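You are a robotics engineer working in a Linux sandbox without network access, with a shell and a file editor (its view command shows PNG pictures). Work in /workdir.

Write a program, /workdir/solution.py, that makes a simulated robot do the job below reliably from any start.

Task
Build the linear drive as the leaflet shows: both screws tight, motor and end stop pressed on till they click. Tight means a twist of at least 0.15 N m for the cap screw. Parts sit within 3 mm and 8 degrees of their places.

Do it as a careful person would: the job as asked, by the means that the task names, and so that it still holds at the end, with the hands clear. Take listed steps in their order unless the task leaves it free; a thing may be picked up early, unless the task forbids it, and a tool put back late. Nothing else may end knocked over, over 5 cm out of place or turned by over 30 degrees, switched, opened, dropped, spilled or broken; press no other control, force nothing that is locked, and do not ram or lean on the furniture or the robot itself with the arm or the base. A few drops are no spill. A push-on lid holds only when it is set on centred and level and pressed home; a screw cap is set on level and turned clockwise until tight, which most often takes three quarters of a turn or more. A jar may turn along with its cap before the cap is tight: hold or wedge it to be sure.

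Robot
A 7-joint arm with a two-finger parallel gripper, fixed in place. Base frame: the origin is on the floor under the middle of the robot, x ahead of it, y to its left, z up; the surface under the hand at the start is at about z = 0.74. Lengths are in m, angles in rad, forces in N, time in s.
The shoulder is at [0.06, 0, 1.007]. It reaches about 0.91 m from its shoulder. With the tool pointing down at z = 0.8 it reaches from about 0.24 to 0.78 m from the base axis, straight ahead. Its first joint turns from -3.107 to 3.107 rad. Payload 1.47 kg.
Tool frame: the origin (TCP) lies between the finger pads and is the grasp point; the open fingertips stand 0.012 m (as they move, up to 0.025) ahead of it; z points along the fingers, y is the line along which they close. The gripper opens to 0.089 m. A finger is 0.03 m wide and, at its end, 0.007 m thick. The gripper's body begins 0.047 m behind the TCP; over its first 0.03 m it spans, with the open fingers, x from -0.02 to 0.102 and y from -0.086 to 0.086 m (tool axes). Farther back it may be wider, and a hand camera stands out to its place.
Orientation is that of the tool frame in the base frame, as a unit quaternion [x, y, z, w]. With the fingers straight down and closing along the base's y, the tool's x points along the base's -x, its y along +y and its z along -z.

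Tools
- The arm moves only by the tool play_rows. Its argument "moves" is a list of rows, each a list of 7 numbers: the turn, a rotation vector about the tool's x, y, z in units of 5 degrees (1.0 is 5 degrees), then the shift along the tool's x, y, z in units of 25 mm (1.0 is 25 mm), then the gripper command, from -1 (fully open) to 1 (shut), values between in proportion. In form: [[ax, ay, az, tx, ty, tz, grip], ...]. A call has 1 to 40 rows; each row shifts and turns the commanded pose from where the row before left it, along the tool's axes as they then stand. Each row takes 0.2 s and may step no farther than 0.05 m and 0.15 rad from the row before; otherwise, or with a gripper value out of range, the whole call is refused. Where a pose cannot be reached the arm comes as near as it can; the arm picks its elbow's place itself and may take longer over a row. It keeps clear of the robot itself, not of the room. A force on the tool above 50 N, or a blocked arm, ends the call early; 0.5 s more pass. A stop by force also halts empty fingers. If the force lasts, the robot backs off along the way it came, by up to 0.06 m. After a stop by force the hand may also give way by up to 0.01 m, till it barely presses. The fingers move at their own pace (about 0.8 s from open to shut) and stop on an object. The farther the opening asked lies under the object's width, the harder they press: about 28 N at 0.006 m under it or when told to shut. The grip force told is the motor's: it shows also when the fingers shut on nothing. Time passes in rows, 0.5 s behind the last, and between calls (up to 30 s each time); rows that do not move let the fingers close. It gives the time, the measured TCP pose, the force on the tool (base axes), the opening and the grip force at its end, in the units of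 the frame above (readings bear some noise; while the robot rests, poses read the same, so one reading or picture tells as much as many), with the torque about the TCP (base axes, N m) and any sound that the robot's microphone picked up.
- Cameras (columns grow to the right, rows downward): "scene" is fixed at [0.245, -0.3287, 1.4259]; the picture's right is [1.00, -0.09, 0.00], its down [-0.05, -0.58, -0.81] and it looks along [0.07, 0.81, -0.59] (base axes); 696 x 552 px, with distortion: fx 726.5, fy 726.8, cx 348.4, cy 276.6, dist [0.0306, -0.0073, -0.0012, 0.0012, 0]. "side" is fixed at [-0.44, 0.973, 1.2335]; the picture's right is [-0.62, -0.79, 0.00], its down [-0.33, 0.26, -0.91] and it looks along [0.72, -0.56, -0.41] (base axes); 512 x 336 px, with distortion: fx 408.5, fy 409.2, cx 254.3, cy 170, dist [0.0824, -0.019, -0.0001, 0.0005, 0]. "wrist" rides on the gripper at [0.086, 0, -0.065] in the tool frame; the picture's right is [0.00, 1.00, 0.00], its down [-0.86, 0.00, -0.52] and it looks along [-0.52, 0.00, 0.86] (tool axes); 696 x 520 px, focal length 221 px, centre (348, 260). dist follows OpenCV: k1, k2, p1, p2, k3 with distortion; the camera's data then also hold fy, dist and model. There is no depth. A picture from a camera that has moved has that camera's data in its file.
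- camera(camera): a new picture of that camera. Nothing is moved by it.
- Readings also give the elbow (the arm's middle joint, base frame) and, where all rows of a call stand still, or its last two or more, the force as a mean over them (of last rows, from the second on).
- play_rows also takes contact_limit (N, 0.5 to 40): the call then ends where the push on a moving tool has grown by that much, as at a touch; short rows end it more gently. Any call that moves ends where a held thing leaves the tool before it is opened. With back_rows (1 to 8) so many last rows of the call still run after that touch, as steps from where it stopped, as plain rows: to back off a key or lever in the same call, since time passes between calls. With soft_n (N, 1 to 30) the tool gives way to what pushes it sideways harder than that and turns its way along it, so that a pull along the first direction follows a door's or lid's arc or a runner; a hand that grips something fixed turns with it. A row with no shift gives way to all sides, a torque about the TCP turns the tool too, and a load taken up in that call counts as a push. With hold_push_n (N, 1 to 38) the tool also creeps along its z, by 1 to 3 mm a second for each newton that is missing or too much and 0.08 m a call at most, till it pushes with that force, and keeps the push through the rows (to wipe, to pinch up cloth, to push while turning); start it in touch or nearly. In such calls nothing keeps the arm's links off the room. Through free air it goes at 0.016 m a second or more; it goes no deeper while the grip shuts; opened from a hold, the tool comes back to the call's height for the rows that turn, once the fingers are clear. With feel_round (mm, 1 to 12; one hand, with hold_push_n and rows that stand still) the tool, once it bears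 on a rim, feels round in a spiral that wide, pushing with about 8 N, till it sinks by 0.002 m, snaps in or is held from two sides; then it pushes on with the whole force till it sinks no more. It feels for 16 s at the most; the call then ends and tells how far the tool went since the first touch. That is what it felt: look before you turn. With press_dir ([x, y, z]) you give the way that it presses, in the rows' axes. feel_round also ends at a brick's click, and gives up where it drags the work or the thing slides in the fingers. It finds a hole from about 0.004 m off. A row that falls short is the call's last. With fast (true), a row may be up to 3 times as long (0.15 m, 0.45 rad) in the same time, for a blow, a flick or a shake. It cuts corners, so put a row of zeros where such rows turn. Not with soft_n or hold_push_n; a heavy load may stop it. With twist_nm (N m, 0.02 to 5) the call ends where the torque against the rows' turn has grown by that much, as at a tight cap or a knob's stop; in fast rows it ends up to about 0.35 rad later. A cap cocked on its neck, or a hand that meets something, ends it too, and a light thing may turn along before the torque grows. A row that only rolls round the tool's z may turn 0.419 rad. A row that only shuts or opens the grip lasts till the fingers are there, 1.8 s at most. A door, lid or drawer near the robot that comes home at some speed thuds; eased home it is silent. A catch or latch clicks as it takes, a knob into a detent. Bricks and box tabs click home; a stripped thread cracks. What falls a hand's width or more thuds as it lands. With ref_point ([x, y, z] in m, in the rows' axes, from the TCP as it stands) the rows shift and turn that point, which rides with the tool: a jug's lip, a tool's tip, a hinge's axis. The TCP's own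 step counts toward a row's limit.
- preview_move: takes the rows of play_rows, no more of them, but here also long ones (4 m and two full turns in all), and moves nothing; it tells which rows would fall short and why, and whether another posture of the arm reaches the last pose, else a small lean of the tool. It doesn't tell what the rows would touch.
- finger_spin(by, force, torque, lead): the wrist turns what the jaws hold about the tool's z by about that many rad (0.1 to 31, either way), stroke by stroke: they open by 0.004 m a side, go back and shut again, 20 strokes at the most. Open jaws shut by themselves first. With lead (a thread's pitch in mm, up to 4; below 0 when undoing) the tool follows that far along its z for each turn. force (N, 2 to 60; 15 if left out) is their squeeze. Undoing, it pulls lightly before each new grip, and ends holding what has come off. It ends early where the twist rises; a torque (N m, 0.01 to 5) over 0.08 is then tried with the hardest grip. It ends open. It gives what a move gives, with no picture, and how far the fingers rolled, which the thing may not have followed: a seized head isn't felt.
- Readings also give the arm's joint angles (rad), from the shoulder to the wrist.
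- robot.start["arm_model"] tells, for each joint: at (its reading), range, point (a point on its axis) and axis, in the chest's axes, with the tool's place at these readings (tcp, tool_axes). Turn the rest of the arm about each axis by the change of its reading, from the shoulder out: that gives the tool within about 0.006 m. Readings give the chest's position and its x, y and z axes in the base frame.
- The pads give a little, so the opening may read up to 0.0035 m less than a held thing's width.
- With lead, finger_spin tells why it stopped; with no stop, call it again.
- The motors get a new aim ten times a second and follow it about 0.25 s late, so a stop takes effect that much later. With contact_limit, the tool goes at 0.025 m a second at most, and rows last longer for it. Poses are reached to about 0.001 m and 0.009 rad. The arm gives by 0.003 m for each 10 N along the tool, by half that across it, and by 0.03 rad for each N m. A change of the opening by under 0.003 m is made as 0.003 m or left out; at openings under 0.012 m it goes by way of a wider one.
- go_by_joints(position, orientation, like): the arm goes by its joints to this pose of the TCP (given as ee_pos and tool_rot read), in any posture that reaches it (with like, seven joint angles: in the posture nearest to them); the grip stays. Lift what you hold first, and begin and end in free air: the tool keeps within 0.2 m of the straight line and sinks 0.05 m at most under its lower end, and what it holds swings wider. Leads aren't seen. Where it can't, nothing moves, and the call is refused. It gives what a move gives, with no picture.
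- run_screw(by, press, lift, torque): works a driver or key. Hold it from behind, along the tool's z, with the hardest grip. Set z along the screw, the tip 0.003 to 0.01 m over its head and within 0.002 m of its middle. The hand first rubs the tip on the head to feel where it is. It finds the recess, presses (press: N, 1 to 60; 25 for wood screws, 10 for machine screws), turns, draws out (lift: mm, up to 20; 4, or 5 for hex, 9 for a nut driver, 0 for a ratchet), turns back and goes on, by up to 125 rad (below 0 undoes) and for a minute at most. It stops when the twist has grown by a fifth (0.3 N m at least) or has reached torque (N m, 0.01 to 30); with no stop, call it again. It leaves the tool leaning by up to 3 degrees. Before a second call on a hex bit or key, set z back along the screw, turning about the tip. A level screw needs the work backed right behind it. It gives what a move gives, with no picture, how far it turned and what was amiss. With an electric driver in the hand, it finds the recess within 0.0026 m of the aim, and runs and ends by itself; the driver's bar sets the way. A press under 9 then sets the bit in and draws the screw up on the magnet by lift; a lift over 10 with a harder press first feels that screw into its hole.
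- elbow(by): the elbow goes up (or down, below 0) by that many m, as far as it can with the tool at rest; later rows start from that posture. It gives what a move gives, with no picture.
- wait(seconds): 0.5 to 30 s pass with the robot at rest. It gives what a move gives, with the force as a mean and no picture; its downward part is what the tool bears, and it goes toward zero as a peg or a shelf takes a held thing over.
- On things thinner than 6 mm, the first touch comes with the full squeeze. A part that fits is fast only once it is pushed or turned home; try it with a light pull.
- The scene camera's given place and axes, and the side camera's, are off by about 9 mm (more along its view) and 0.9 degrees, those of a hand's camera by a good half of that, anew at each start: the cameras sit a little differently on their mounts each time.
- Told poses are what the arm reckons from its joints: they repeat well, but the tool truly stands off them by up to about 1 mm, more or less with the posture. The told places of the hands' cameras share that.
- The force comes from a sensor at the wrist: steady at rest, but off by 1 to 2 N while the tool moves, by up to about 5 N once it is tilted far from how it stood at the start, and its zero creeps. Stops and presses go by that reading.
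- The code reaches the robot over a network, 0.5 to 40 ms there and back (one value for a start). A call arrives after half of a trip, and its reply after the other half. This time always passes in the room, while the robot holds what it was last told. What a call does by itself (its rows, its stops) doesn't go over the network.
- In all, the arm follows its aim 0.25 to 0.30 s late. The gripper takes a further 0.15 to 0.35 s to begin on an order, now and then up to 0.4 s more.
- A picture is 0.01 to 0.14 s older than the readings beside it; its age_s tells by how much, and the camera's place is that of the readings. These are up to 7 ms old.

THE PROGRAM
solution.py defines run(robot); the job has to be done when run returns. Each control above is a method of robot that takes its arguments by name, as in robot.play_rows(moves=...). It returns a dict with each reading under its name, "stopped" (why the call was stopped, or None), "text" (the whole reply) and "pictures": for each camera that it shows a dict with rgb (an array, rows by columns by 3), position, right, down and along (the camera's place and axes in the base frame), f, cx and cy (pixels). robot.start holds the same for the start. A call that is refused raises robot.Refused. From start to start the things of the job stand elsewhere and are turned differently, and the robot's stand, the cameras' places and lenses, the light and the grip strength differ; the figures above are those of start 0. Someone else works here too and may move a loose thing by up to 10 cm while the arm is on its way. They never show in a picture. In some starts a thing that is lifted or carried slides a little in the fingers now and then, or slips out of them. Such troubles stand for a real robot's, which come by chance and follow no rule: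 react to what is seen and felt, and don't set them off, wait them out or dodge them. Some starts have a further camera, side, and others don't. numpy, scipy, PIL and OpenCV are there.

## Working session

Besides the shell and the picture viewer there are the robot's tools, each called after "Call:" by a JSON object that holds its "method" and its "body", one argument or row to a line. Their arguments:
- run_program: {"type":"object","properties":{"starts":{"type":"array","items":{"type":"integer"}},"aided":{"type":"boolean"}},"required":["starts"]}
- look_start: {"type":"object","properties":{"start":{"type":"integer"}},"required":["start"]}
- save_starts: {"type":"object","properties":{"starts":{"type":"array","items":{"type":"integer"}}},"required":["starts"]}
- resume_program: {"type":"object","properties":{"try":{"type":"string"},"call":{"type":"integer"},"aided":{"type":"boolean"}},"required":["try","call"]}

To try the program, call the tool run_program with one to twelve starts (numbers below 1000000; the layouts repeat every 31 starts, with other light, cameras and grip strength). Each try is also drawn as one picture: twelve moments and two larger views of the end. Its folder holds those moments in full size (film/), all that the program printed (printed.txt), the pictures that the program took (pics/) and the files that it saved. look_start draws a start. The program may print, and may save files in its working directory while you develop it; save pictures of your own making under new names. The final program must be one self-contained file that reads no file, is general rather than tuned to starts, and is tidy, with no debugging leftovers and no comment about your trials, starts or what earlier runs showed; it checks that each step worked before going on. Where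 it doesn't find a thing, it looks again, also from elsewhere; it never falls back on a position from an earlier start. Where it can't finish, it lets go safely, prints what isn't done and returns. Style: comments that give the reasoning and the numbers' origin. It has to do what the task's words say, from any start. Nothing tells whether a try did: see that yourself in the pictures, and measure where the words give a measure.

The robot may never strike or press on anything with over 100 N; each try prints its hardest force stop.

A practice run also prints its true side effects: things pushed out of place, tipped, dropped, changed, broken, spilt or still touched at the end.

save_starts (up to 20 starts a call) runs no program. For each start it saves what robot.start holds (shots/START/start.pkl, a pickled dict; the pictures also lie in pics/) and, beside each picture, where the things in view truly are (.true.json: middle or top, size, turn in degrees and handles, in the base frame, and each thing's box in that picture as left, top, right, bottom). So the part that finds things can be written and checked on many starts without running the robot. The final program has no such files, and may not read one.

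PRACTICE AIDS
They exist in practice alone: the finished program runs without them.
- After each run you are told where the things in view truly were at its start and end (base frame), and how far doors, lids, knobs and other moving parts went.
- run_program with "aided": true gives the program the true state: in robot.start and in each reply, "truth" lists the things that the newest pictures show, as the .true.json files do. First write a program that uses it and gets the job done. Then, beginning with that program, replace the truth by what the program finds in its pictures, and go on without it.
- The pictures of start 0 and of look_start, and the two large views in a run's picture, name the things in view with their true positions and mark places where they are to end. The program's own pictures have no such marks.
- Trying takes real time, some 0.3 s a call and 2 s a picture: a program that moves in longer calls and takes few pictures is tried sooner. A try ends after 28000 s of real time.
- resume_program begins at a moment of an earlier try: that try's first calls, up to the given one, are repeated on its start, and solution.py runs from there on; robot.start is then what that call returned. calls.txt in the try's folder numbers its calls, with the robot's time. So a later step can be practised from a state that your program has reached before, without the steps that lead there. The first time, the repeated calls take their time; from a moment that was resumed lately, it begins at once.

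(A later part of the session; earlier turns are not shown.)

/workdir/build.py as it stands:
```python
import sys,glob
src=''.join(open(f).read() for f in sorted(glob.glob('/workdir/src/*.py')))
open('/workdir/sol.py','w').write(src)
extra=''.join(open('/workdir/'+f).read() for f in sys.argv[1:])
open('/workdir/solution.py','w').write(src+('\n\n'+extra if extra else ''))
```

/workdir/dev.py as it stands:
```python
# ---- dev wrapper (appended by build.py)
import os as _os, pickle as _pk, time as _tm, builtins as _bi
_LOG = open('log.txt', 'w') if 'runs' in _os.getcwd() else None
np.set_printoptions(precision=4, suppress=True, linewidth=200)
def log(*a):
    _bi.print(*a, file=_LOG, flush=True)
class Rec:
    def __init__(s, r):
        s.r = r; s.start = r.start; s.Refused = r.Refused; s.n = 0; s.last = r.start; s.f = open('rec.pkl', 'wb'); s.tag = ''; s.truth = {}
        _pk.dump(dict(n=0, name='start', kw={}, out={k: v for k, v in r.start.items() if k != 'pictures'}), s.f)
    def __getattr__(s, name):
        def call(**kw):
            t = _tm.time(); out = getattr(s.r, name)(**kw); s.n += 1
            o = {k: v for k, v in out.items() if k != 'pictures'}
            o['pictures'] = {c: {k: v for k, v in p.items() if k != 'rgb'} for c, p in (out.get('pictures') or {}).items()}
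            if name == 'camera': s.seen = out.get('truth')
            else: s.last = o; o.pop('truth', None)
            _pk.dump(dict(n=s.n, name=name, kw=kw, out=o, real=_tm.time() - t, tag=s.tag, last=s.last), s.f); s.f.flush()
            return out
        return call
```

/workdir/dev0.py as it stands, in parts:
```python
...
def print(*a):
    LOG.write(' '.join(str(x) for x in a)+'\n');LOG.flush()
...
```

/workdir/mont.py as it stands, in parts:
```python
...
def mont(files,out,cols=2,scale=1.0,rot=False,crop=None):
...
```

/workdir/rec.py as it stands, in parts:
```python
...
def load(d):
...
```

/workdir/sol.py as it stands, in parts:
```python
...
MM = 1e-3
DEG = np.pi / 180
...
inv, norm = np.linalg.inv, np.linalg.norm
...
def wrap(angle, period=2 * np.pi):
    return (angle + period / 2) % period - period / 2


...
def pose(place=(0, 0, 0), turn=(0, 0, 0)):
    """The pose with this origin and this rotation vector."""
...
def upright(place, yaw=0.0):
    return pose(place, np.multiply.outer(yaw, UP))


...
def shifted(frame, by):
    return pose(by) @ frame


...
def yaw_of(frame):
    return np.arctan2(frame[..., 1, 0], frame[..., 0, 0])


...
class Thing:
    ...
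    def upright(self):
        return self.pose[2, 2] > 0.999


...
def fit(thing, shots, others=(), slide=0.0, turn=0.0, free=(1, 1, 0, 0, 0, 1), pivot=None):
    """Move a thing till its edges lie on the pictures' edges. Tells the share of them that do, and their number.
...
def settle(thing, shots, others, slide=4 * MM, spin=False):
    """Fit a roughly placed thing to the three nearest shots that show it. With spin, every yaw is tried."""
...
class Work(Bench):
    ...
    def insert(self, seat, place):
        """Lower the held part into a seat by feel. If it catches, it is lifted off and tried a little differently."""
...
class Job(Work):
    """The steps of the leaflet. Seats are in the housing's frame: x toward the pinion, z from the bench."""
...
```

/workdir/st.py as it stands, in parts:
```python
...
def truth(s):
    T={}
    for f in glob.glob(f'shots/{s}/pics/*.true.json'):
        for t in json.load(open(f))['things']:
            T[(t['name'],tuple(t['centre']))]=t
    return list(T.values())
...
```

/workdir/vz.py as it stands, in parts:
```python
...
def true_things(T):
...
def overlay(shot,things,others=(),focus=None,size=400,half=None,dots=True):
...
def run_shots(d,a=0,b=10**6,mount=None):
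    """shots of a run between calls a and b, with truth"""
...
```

```bash
cd /workdir; python - <<'E'
s=open('dev.py').read()
s=s.replace("""            t = _tm.time(); out = getattr(s.r, name)(**kw); s.n += 1
""","""            t = _tm.time()
            try: out = getattr(s.r, name)(**kw)
            except s.r.Refused as e:
                log('   !! REFUSED', name, np.round(kw.get('position', 0), 3), np.round(kw.get('like', 0), 2), 'from', s.last['joint angles'], str(e)[:300])
                if globals().get('STOP_REFUSED'): raise SystemExit
                raise
            s.n += 1
""")
open('dev.py','w').write(s)
open('y.py','w').write('''STOP_REFUSED=True
Job.steps=lambda s:{'a':s.survey}
''')
E
python build.py dev.py x2.py y.py; python - <<'E'
import sys;sys.path.insert(0,'/workdir')
from vz import *
S=run_shots('026_start3',950,1057)
ims=[]
for s in S:
    T=[t for t in true_things(s.truth) if t.name=='half nut']
    print(s.n,[(t.t['centre'],t.t['yaw']) for t in T])
L=rec.load('026_start3')
for l in L[955:966]: print(l['n'],l['name'],l['last']['ee_pos'],l['last']['gripper_width'],l['last']['ft_force'],l['last'].get('heard'),l['last'].get('stopped'))
E
```

```text
951 [([0.318, 0.287, 0.753], -129.0), ([0.406, 0.434, 0.831], 44.0)]
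956 [([0.318, 0.287, 0.753], -129.0), ([0.406, 0.434, 0.831], 44.0)]
968 [([0.336, 0.233, 0.753], -133.0), ([0.406, 0.434, 0.831], 44.0)]
972 [([0.336, 0.233, 0.753], -133.0), ([0.406, 0.434, 0.831], 44.0)]
976 [([0.336, 0.233, 0.753], -133.0), ([0.406, 0.434, 0.831], 44.0)]
979 [([0.336, 0.233, 0.753], -133.0), ([0.406, 0.434, 0.831], 44.0)]
984 [([0.336, 0.233, 0.753], -133.0), ([0.406, 0.434, 0.831], 44.0)]
987 [([0.336, 0.233, 0.753], -133.0), ([0.406, 0.434, 0.831], 44.0)]
992 [([0.336, 0.233, 0.753], -133.0), ([0.406, 0.434, 0.831], 44.0)]
995 [([0.336, 0.233, 0.753], -133.0), ([0.406, 0.434, 0.831], 44.0)]
1002 [([0.336, 0.233, 0.753], -133.0), ([0.406, 0.434, 0.831], 44.0)]
1009 [([0.335, 0.232, 0.753], -133.0), ([0.406, 0.434, 0.831], 44.0)]
1017 [([0.391, 0.42, 0.953], -140.0), ([0.406, 0.434, 0.831], 44.0)]
1026 [([0.39, 0.419, 0.831], -139.0), ([0.41, 0.433, 0.831], 45.0)]
1028 [([0.39, 0.419, 0.831], -139.0), ([0.41, 0.433, 0.831], 45.0)]
1033 [([0.39, 0.419, 0.831], -139.0), ([0.41, 0.433, 0.831], 45.0)]
1040 [([0.39, 0.419, 0.831], -139.0), ([0.41, 0.433, 0.831], 45.0)]
1046 [([0.39, 0.419, 0.831], -139.0), ([0.41, 0.433, 0.831], 45.0)]
1055 [([0.391, 0.42, 0.831], -146.0), ([0.403, 0.428, 0.831], 34.0)]
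1057 [([0.391, 0.42, 0.831], -146.0), ([0.403, 0.428, 0.831], 34.0)]
955 play_rows [0.3068, 0.2825, 0.8224] 0.0396 [0.3, -0.1, -0.5] None None
956 camera [0.3068, 0.2825, 0.8224] 0.0396 [0.3, -0.1, -0.5] None None
957 play_rows [0.3076, 0.2812, 0.8173] 0.0396 [0.5, -0.3, -0.8] None None
958 play_rows [0.3069, 0.2824, 0.8171] 0.0396 [0.5, -0.4, -0.6] None None
959 play_rows [0.308, 0.2822, 0.8171] 0.0396 [0.6, -0.4, -0.7] None None
960 play_rows [0.308, 0.2822, 0.8171] 0.0396 [0.4, -0.2, -0.7] None None
961 play_rows [0.3071, 0.2816, 0.7717] 0.0396 [0.5, -0.3, -0.6] None None
962 play_rows [0.3071, 0.2815, 0.7717] 0.0 [0.5, -0.1, -0.5] None None
963 play_rows [0.3071, 0.2815, 0.7717] 0.0388 [0.6, -0.2, -0.6] None None
964 play_rows [0.3067, 0.2812, 0.8214] 0.0388 [0.5, -0.6, -1.0] None None
965 play_rows [0.3067, 0.281, 0.851] 0.0388 [0.6, -0.1, -1.1] None None
```

Call:
{"method": "run_program", "body": {
  "starts": [6],
  "aided": true
}}

```text
start 6: the program ran to its end; ended at 67 s after 61 calls; force stops 0; side effects: none; picture: runs/027_start6/film.png
truly, at the start (base frame, m): small black ball bearing middle [0.66, 0.055, 0.745], turned 94.0 degrees; white gear wheel middle [0.368, 0.334, 0.751], turned -16.0 degrees; brass pinion middle [0.371, 0.124, 0.752], turned -115.0 degrees; short threaded spindle middle [0.59, -0.16, 0.835], turned -90.0 degrees; blue housing cover middle [0.636, 0.248, 0.748], turned 174.0 degrees; large orange ball bearing middle [0.29, 0.152, 0.746], turned -169.0 degrees; red buffer ring middle [0.653, -0.028, 0.745], turned 14.0 degrees; bronze half nut middle [0.489, 0.172, 0.753], turned 177.0 degrees; bronze half nut middle [0.389, -0.087, 0.753], turned -14.0 degrees; green nut carriage middle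 [0.33, -0.201, 0.757], turned 126.0 degrees; cap screw middle [0.68, -0.33, 0.75], turned -89.0 degrees; cap screw middle [0.537, -0.157, 0.75], turned 8.0 degrees; yellow end stop middle [0.666, -0.154, 0.749], turned -32.0 degrees; black motor middle [0.664, 0.122, 0.778], turned -178.0 degrees; tee handled hex key middle [0.495, -0.255, 0.798], turned -90.0 degrees; gear housing middle [0.53, 0.0, 0.77], turned -90.0 degrees
truly, at the end (base frame, m): small black ball bearing middle [0.66, 0.055, 0.745], turned 94.0 degrees; white gear wheel middle [0.368, 0.334, 0.751], turned -16.0 degrees; brass pinion middle [0.371, 0.124, 0.752], turned -115.0 degrees; short threaded spindle middle [0.59, -0.16, 0.835], turned -90.0 degrees; blue housing cover middle [0.636, 0.248, 0.748], turned 174.0 degrees; large orange ball bearing middle [0.29, 0.152, 0.746], turned -169.0 degrees; red buffer ring middle [0.653, -0.028, 0.745], turned 14.0 degrees; bronze half nut middle [0.489, 0.172, 0.753], turned 177.0 degrees; bronze half nut middle [0.389, -0.087, 0.753], turned -14.0 degrees; green nut carriage middle [0.33, -0.201, 0.757], turned 126.0 degrees; cap screw middle [0.68, -0.33, 0.75], turned -89.0 degrees; cap screw middle [0.537, -0.157, 0.75], turned 8.0 degrees; yellow end stop middle [0.666, -0.154, 0.749], turned -32.0 degrees; black motor middle [0.664, 0.122, 0.778], turned -178.0 degrees; tee handled hex key middle [0.495, -0.255, 0.798], turned -90.0 degrees; gear housing middle [0.53, 0.0, 0.77], turned -90.0 degrees
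```

```bash
cd /workdir; cat runs/027_start6/log.txt | cut -c1-600
```

```text
   rough housing in its nest [(1.03, [0.527, -0.008, 0.767]), (0.58, [0.563, -0.044, 0.767]), (0.52, [0.562, 0.033, 0.767])]
   rough housing in its nest [(1.03, [0.532, -0.001, 0.767])]
   !! REFUSED go_by_joints [ 0.319 -0.003  1.004] [-0.78 -1.55  0.47  2.92  0.8   1.33 -0.68] from [-0.26, -0.843, 0.005, 2.71, 0.096, 0.967, 0.353] it found no way there; nothing moved
```

```bash
cd /workdir; python - <<'E'
import sys;sys.path.insert(0,'/workdir')
from vz import *
import glob
A=[]
for d in glob.glob('runs/02[2-6]_start*'):
    L=rec.load(d.split('/')[1])
    for l in L:
        if l['name']=='go_by_joints' and 'like' in l['kw']: A.append(np.r_[l['kw']['like'],l['out']['joint angles'],l['kw']['position']])
A=np.array(A);print(len(A));print(A[:,:7].min(0),A[:,:7].max(0))
print(A[np.argsort(-A[:,3])[:12]].round(2))
dv=abs(A[:,:7]-A[:,7:14]).max(1);print((dv>.3).sum());print(A[np.argsort(-dv)[:5]].round(2))
print(np.array(L[0]['out']['arm_model']['range']).T)
L=rec.load('026_start3')
for l in L[886:893]+L[1050:1056]: print(l['n'],l['name'],l['last']['ee_pos'],l['last']['joint angles'],l['last']['gripper_width'],round(yaw_of(pose((0,0,0),Rotation.from_quat(l['last']['tool_rot']).as_rotvec()))/DEG))
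S=run_shots('026_start3',1055,1075);ims=[]
for s in S:
    TT=true_things(s.truth);T=[t for t in TT if t.name=='half nut']
    ims.append(overlay(s,T,size=300,half=40,dots=False))
mont.mont(ims,'v/m.png',5)
E
```

```text
2731
[-0.7   -1.545 -0.502  0.704 -2.166 -0.288 -2.893] [1.909 1.168 0.723 2.925 1.343 2.037 2.746]
[[ 0.59 -1.15 -0.11  2.93 -0.17  0.85  0.13  0.58 -1.15 -0.11  2.92 -0.17  0.84  0.13  0.32  0.13  1.  ]
 [ 0.07 -1.54  0.52  2.91  0.88  1.36 -0.75  0.09 -1.54  0.52  2.91  0.88  1.34 -0.74  0.22  0.21  1.  ]
 [ 0.98 -1.54 -0.5   2.9  -0.85  1.35  0.71  0.91 -1.52 -0.48  2.92 -0.8   1.3   0.66  0.32  0.04  1.  ]
 [ 0.66 -1.03 -0.06  2.9  -0.09  0.75  0.07  0.67 -1.03 -0.06  2.9  -0.1   0.75  0.08  0.32  0.18  1.  ]
 [ 0.58 -1.01 -0.    2.88 -0.01  0.75  0.01  0.57 -1.02  0.    2.89  0.    0.74 -0.    0.33  0.17  1.  ]
 [ 0.87 -0.96  0.02  2.87  0.04  0.71 -0.05  0.87 -0.96  0.01  2.87  0.04  0.71 -0.04  0.27  0.25  1.  ]
 [ 0.75 -0.29 -0.06  2.87 -1.32  0.29 -0.46  0.74 -0.29 -0.05  2.87 -1.32  0.29 -0.46  0.33  0.23  0.84]
 [ 0.87 -0.95  0.02  2.87  0.03  0.7  -0.03  0.87 -0.95  0.03  2.87  0.04  0.7  -0.03  0.27  0.26  1.  ]
 [ 0.31 -0.83 -0.11  2.87 -0.32  0.75  0.3   0.31 -0.83 -0.11  2.87 -0.32  0.75  0.3   0.38  0.05  0.95]
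 [ 0.91 -0.33 -0.17  2.86 -1.04  0.16 -1.98  0.88 -0.33 -0.14  2.87 -1.05  0.15 -1.97  0.31  0.28  0.86]
 [ 0.84 -0.23 -0.01  2.86 -1.54  0.14 -1.37  0.84 -0.23 -0.01  2.86 -1.54  0.14 -1.36  0.26  0.28  0.82]
 [ 0.88 -0.95  0.    2.86  0.01  0.71 -0.01  0.87 -0.96  0.02  2.86  0.03  0.71 -0.02  0.27  0.26  1.  ]]
2
[[-0.43 -0.02  0.    2.11 -0.    0.61  0.   -0.09 -0.02 -0.33  2.11 -0.01  0.61  0.01  0.57 -0.23  1.  ]
 [-0.5   0.04  0.    2.05  0.    0.62 -0.   -0.2   0.04 -0.3   2.05  0.03  0.61 -0.02  0.56 -0.27  1.  ]
 [ 0.75  0.04 -0.    2.44 -0.    0.66 -0.61  0.45  0.04  0.3   2.44 -0.01  0.66 -0.6   0.36  0.28  0.83]
 [ 0.93  0.01 -0.    2.21 -0.02  0.9  -0.    0.64  0.02  0.3   2.21 -0.03  0.9   0.01  0.34  0.36  0.91]
 [ 0.04 -0.    0.    2.23 -0.16  1.04 -1.07  0.32 -0.   -0.28  2.23 -0.16  1.04 -1.07  0.48 -0.01  0.9 ]]
[[-3.054 -2.025 -3.054 -0.052 -3.054 -1.658 -3.054]
 [ 3.054  2.059  3.054  3.159  3.054  3.107  3.054]]
886 camera [0.2948, 0.3692, 0.7728] [0.829, 0.234, 0.017, 2.473, 1.471, 0.565, 0.74] 0.0299 -71
887 play_rows [0.2949, 0.3692, 0.7927] [0.831, 0.169, 0.014, 2.492, 1.401, 0.572, 0.822] 0.0299 -71
888 play_rows [0.2945, 0.3692, 0.8682] [0.819, -0.058, 0.005, 2.529, 1.127, 0.644, 1.134] 0.0299 -71
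889 go_by_joints [0.3104, 0.3729, 0.8769] [0.848, -0.068, 0.098, 2.48, 0.298, 0.506, 0.742] 0.0299 -2
890 go_by_joints [0.3262, 0.3759, 0.8748] [0.834, -0.058, 0.145, 2.517, -0.499, 0.375, 0.211] 0.0299 71
891 go_by_joints [0.3424, 0.3789, 0.8734] [0.768, -0.03, 0.115, 2.525, -1.279, 0.206, -0.433] 0.0299 141
892 go_by_joints [0.2817, 0.4029, 0.8376] [1.157, 0.091, 0.049, 2.431, -1.061, 0.586, -0.579] 0.0299 149
1050 play_rows [0.3885, 0.4327, 0.8476] [1.189, 0.628, 0.019, 1.625, -0.747, 1.363, -0.805] 0.0524 135
1051 play_rows [0.3886, 0.4328, 0.8477] [1.189, 0.628, 0.019, 1.627, -0.747, 1.363, -0.805] 0.0384 135
1052 play_rows [0.3886, 0.4328, 0.8476] [1.189, 0.628, 0.019, 1.627, -0.747, 1.363, -0.805] 0.0325 135
1053 play_rows [0.3881, 0.4331, 0.8479] [1.187, 0.627, 0.021, 1.627, -0.745, 1.361, -0.806] 0.0292 135
1054 play_rows [0.3886, 0.4326, 0.8479] [1.187, 0.627, 0.019, 1.627, -0.744, 1.363, -0.805] 0.0405 135
1055 camera [0.3886, 0.4326, 0.8479] [1.187, 0.627, 0.019, 1.627, -0.744, 1.363, -0.805] 0.0405 135
```

View /workdir/v/m.png

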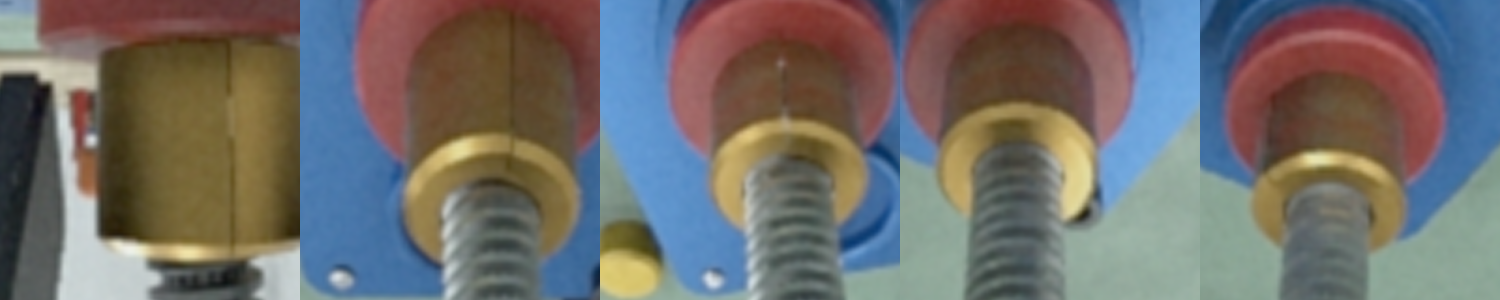

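```bash
cd /workdir; cat t7.py | head -40; python - <<'E'
import sys;sys.path.insert(0,'/workdir')
from vz import *
print([t for t in st.truth(7) if 'screw' in t['name'] or 'leaf' in t['name']])
import glob
# post-grip shots of half nuts
for d in sorted(glob.glob('runs/02[2-6]_start*')):
    d=d.split('/')[1];L=rec.load(d)
    o=[l['n'] for i,l in enumerate(L) if l['name']=='camera' and 'half' in l['tag'] and .028<l['last']['gripper_width']<.0315 and l['last']['ee_pos'][2]<.785]
    print(d,o,end='; ')
E
```

```text
# offline feasibility of the plans on the true layouts
from vz import *
import sys,time
class Fake:
    def __init__(s,n): s.start=st.start(n)
def world(n):
    j=Job(Fake(n));TT=true_things(st.truth(n));H=true_H(TT);j.floor=TABLE
    j.housing=j.add(Thing('housing',H),True);j.add(Thing('nest',H),True)
    for nm,p in (('spindle stand',(.16,.06,0)),('spindle',(.16,.06,.005)),('key stand',(.255,-.035,0)),('key',(.255,-.035,.004))): j.add(Thing(nm,H@pose(p)),True)
    j.add(Thing('leaflet',H@pose((-.1,.2,0))),True)
    for t in TT:
        if t.name in LOOSE and not any(o.name==t.name and norm(o.middle-t.middle)<.005 for o in j.things): j.add(t)
    return j
SEQ=[("black bearing",seats(-20,0,11),5,None,0,False),("gear",seats(-20,0,22),3,None,0,False),("pinion",seats(32.5,0,22,np.arange(14)*360/14),12,None,0,False),("spindle",seats(-20,0,12,np.arange(0,360,60)),34,None,0,False),
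("cover",seats(0,0,46.7,[0]),8,None,0,True),("screw",seats(57.3,36.9,46),6,None,0,False),("screw",seats(-57.3,-36.9,46),6,None,0,False),("orange bearing",seats(-20,0,56),17,None,6,True),("ring",seats(-20,0,68),5,None,0,True),
("half nut",seats(-20,4,78,[90]),2,"far half nut",0,True),("half nut",seats(-20,-2,78,[-90]),2,"near half nut",0,True),("carriage",seats(-20,0,78,(0,180)),26,None,0,True),("motor",seats(32.5,0,37),15,None,1,False),("end stop",seats(-20,0,179),13,None,10,True)]
if __name__=='__main__':
  for n in eval(sys.argv[1]):
    j=world(n);out=[];t0=time.time()
    key=j.the('key');out.append('key:%s'%('ok' if j.plan(key,GRIPS['key'],key.pose[None],.055) else 'NO'))
    for name,places,entry,g,short,thr in SEQ:
        grip=GRIPS[g or name];rise=max((200 if thr else 67)*MM-places[0,2,3],(entry+12)*MM)
        goals=shifted(j.housing.pose@places,UP*short*MM);loose=[t for t in j.things if t.name==name and t not in j.built]
        if not loose: t=j.add(Thing(name,goals[0]));j.built.append(t);out.append(name[:4]+':-');continue
        plans=[(t,j.plan(t,grip,goals,rise)) for t in loose];t,p=next((x for x in plans if x[1]),plans[0])
        put=j.rate(goals[:,None]@grip.tools,grip.width+SLACK,rise,[t])[0].min()
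        if p: r=''
        else: r='S' if any(np.isfinite(j.rate(t.pose@o.tools,o.width+SLACK,.05,[t])[0]).any() for o in SHIFTING_GRIPS.get(name,())) else 'NOPICK'
        out.append('%s:%s%.1f'%(name[:4],r,put));t.pose=j.housing.pose@places[0];j.built.append(t)
    print(n,*out,'%.0fs'%(time.time()-t0),flush=True)
[{'name': 'cap screw', 'centre': [0.212, 0.378, 0.75], 'size': [0.013, 0.013, 0.021], 'yaw': -176.0, 'tilt': 0, 'foot_top_z': [0.74, 0.761], 'box': [400, 345, 410, 354]}, {'name': 'cap screw', 'centre': [0.409, 0.467, 0.745], 'size': [0.013, 0.013, 0.021], 'yaw': 170.0, 'tilt': 75, 'foot_top_z': [0.735, 0.756], 'box': [400, 216, 413, 225]}]
022_start0 []; 022_start1 []; 022_start2 [424, 455]; 022_start4 []; 023_start10 []; 023_start12 []; 023_start15 []; 023_start16 []; 023_start17 [422, 458]; 023_start18 [542]; 023_start19 []; 023_start3 []; 023_start5 []; 023_start9 [411, 445]; 024_start31 []; 024_start33 []; 024_start40 []; 024_start48 []; 024_start52 []; 024_start57 []; 025_start0 [435, 468]; 025_start3 []; 026_start11 []; 026_start13 [476]; 026_start22 []; 026_start29 []; 026_start3 [886, 929, 1009]; 026_start6 []; 026_start7 []; 026_start8 []; 
```

```bash
cd /workdir; cat > t16.py <<'E'
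from vz import *
ims=[]
for d,ns in (('022_start2',[424,455]),('023_start17',[422,458]),('023_start18',[542]),('023_start9',[411,445]),('025_start0',[435,468]),('026_start13',[476]),('026_start3',[886,929,1009])):
    S=run_shots(d,ns[0]-12,ns[-1])
    for n in ns:
        i=[s.n for s in S].index(n);s=S[i];p=S[i-1]
        nut=lambda s:min([t for t in true_things(s.truth) if t.name=='half nut'],key=lambda t:norm(t.middle-s.carrier[:3,3]))
        T=nut(s);t=nut(p);t=Thing('half nut',t.pose);settle(t,[p],[],5*MM)
        hold=inv(s.carrier)@t.pose;t.pose=s.carrier@shifted(hold,[0,-hold[1,3],0]);o=''
        for free in ((0,)*6,(1,0,0,0,0,0),(1,0,0,0,0,1),(1,1,0,0,0,1)):
            u=Thing('half nut',t.pose);r=(0,0)
            if any(free): r=fit(u,[s],[],free=free,pivot=upright(u.middle,yaw_of(s.carrier)+np.pi/2),slide=0)
            o+=' | %s %5.1f %.2f'%((s.carrier[:3,:3].T@(u.middle-T.middle)*1e3)[:2].round(1),wrap(yaw_of(u.pose)-yaw_of(T.pose))/DEG,r[0])
        u=Thing('half nut',t.pose);r=fit(u,[s],[],1.5*MM,12*DEG,pivot=upright(u.middle,yaw_of(s.carrier)+np.pi/2))
        o+=' | %s %5.1f %.2f'%((s.carrier[:3,:3].T@(u.middle-T.middle)*1e3)[:2].round(1),wrap(yaw_of(u.pose)-yaw_of(T.pose))/DEG,r[0])
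        print(d,n,o);ims.append(overlay(s,[u],size=220))
mont.mont(ims,'v/m.png',7)
E
python t16.py
```

```text
022_start2 424  | [ 0.5 -0. ]  -0.2 0.00 | [0.5 0.1]  -0.2 0.78 | [ 0.5 -0.3]  -4.4 0.64 | [ 1.6 -0.2]  -0.9 0.74 | [1.6 0. ]  -0.6 0.73
022_start2 455  | [ 0.2 -1.7]   8.7 0.00 | [ 0.2 -1.7]   8.7 0.49 | [ 0.2 -2.8]  17.6 0.48 | [ 1.6 -0.3]  -2.6 0.62 | [ 1.5 -1.2]   5.2 0.58
023_start17 422  | [1.  0.3]   0.4 0.00 | [1.  0.4]   0.4 0.34 | [1.  0.4]   0.5 0.34 | [1.  0.4]   0.5 0.34 | [0.9 0.4]   0.5 0.34
023_start17 458  | [-0.3  1.5]  -7.7 0.00 | [-0.3  1.2]  -7.7 0.71 | [-0.3  1.4]  -9.8 0.72 | [0.2 1.9] -13.9 0.71 | [-0.3 -0.2]   5.2 0.72
023_start18 542  | [ 0.7 -0.1]   0.9 0.00 | [ 0.7 -0.1]   0.9 0.00 | [ 0.7 -1.3]   8.0 0.03 | [ 1.6 -0.2]   4.0 0.01 | [-0.2  0.6]   9.0 0.07
023_start9 411  | [-0.2  0.2]   1.9 0.00 | [-0.2  0.3]   1.9 0.90 | [-0.2  0. ]  -0.9 0.90 | [-0.5  0.2]  -0.5 0.90 | [-0.5  0.1]  -0.7 0.87
023_start9 445  | [-0.7 -0.3]  -2.1 0.00 | [-0.7 -0.3]  -2.1 0.65 | [-0.7  0.6]  -9.5 0.65 | [-0.1 -0.6]  -1.9 0.69 | [ 0.1 -1.4]   3.2 0.67
025_start0 435  | [ 1.1 -0. ]   2.1 0.00 | [ 1.1 -0. ]   2.1 0.73 | [ 1.1 -0. ]   2.5 0.73 | [ 1.2 -0. ]   2.5 0.73 | [1.2 0.1]   2.9 0.73
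025_start0 468  | [0.4 0.9]  -6.2 0.00 | [0.4 1.1]  -6.2 0.57 | [0.4 0.9]  -4.6 0.57 | [1.  0.9]  -4.6 0.55 | [1.1 1.5]  -9.0 0.58
026_start13 476  | [ 1.2 -0.2]   0.4 0.00 | [ 1.2 -0.3]   0.4 0.89 | [ 1.2 -0.3]   0.3 0.89 | [ 1.3 -0.3]   0.4 0.89 | [ 1.3 -0.2]   0.9 0.89
026_start3 886  | [0.2 0.6]   1.1 0.00 | [0.2 0.7]   1.1 0.44 | [0.2 0.2]  -5.0 0.36 | [1.4 0.4]   0.0 0.43 | [1.4 0.4]   0.0 0.42
026_start3 929  | [1.5 0.2]   0.2 0.00 | [1.5 0.2]   0.2 0.37 | [1.5 0.4]   2.1 0.39 | [2.1 0.3]   1.8 0.40 | [2.1 0.3]   1.8 0.40
026_start3 1009  | [-0.8 -0.3]   4.2 0.00 | [-0.8 -0. ]   4.2 0.50 | [-0.8 -0.4]   8.2 0.52 | [ 0.1 -0.7]   0.0 0.57 | [-0.1 -1.6]   6.1 0.57
```

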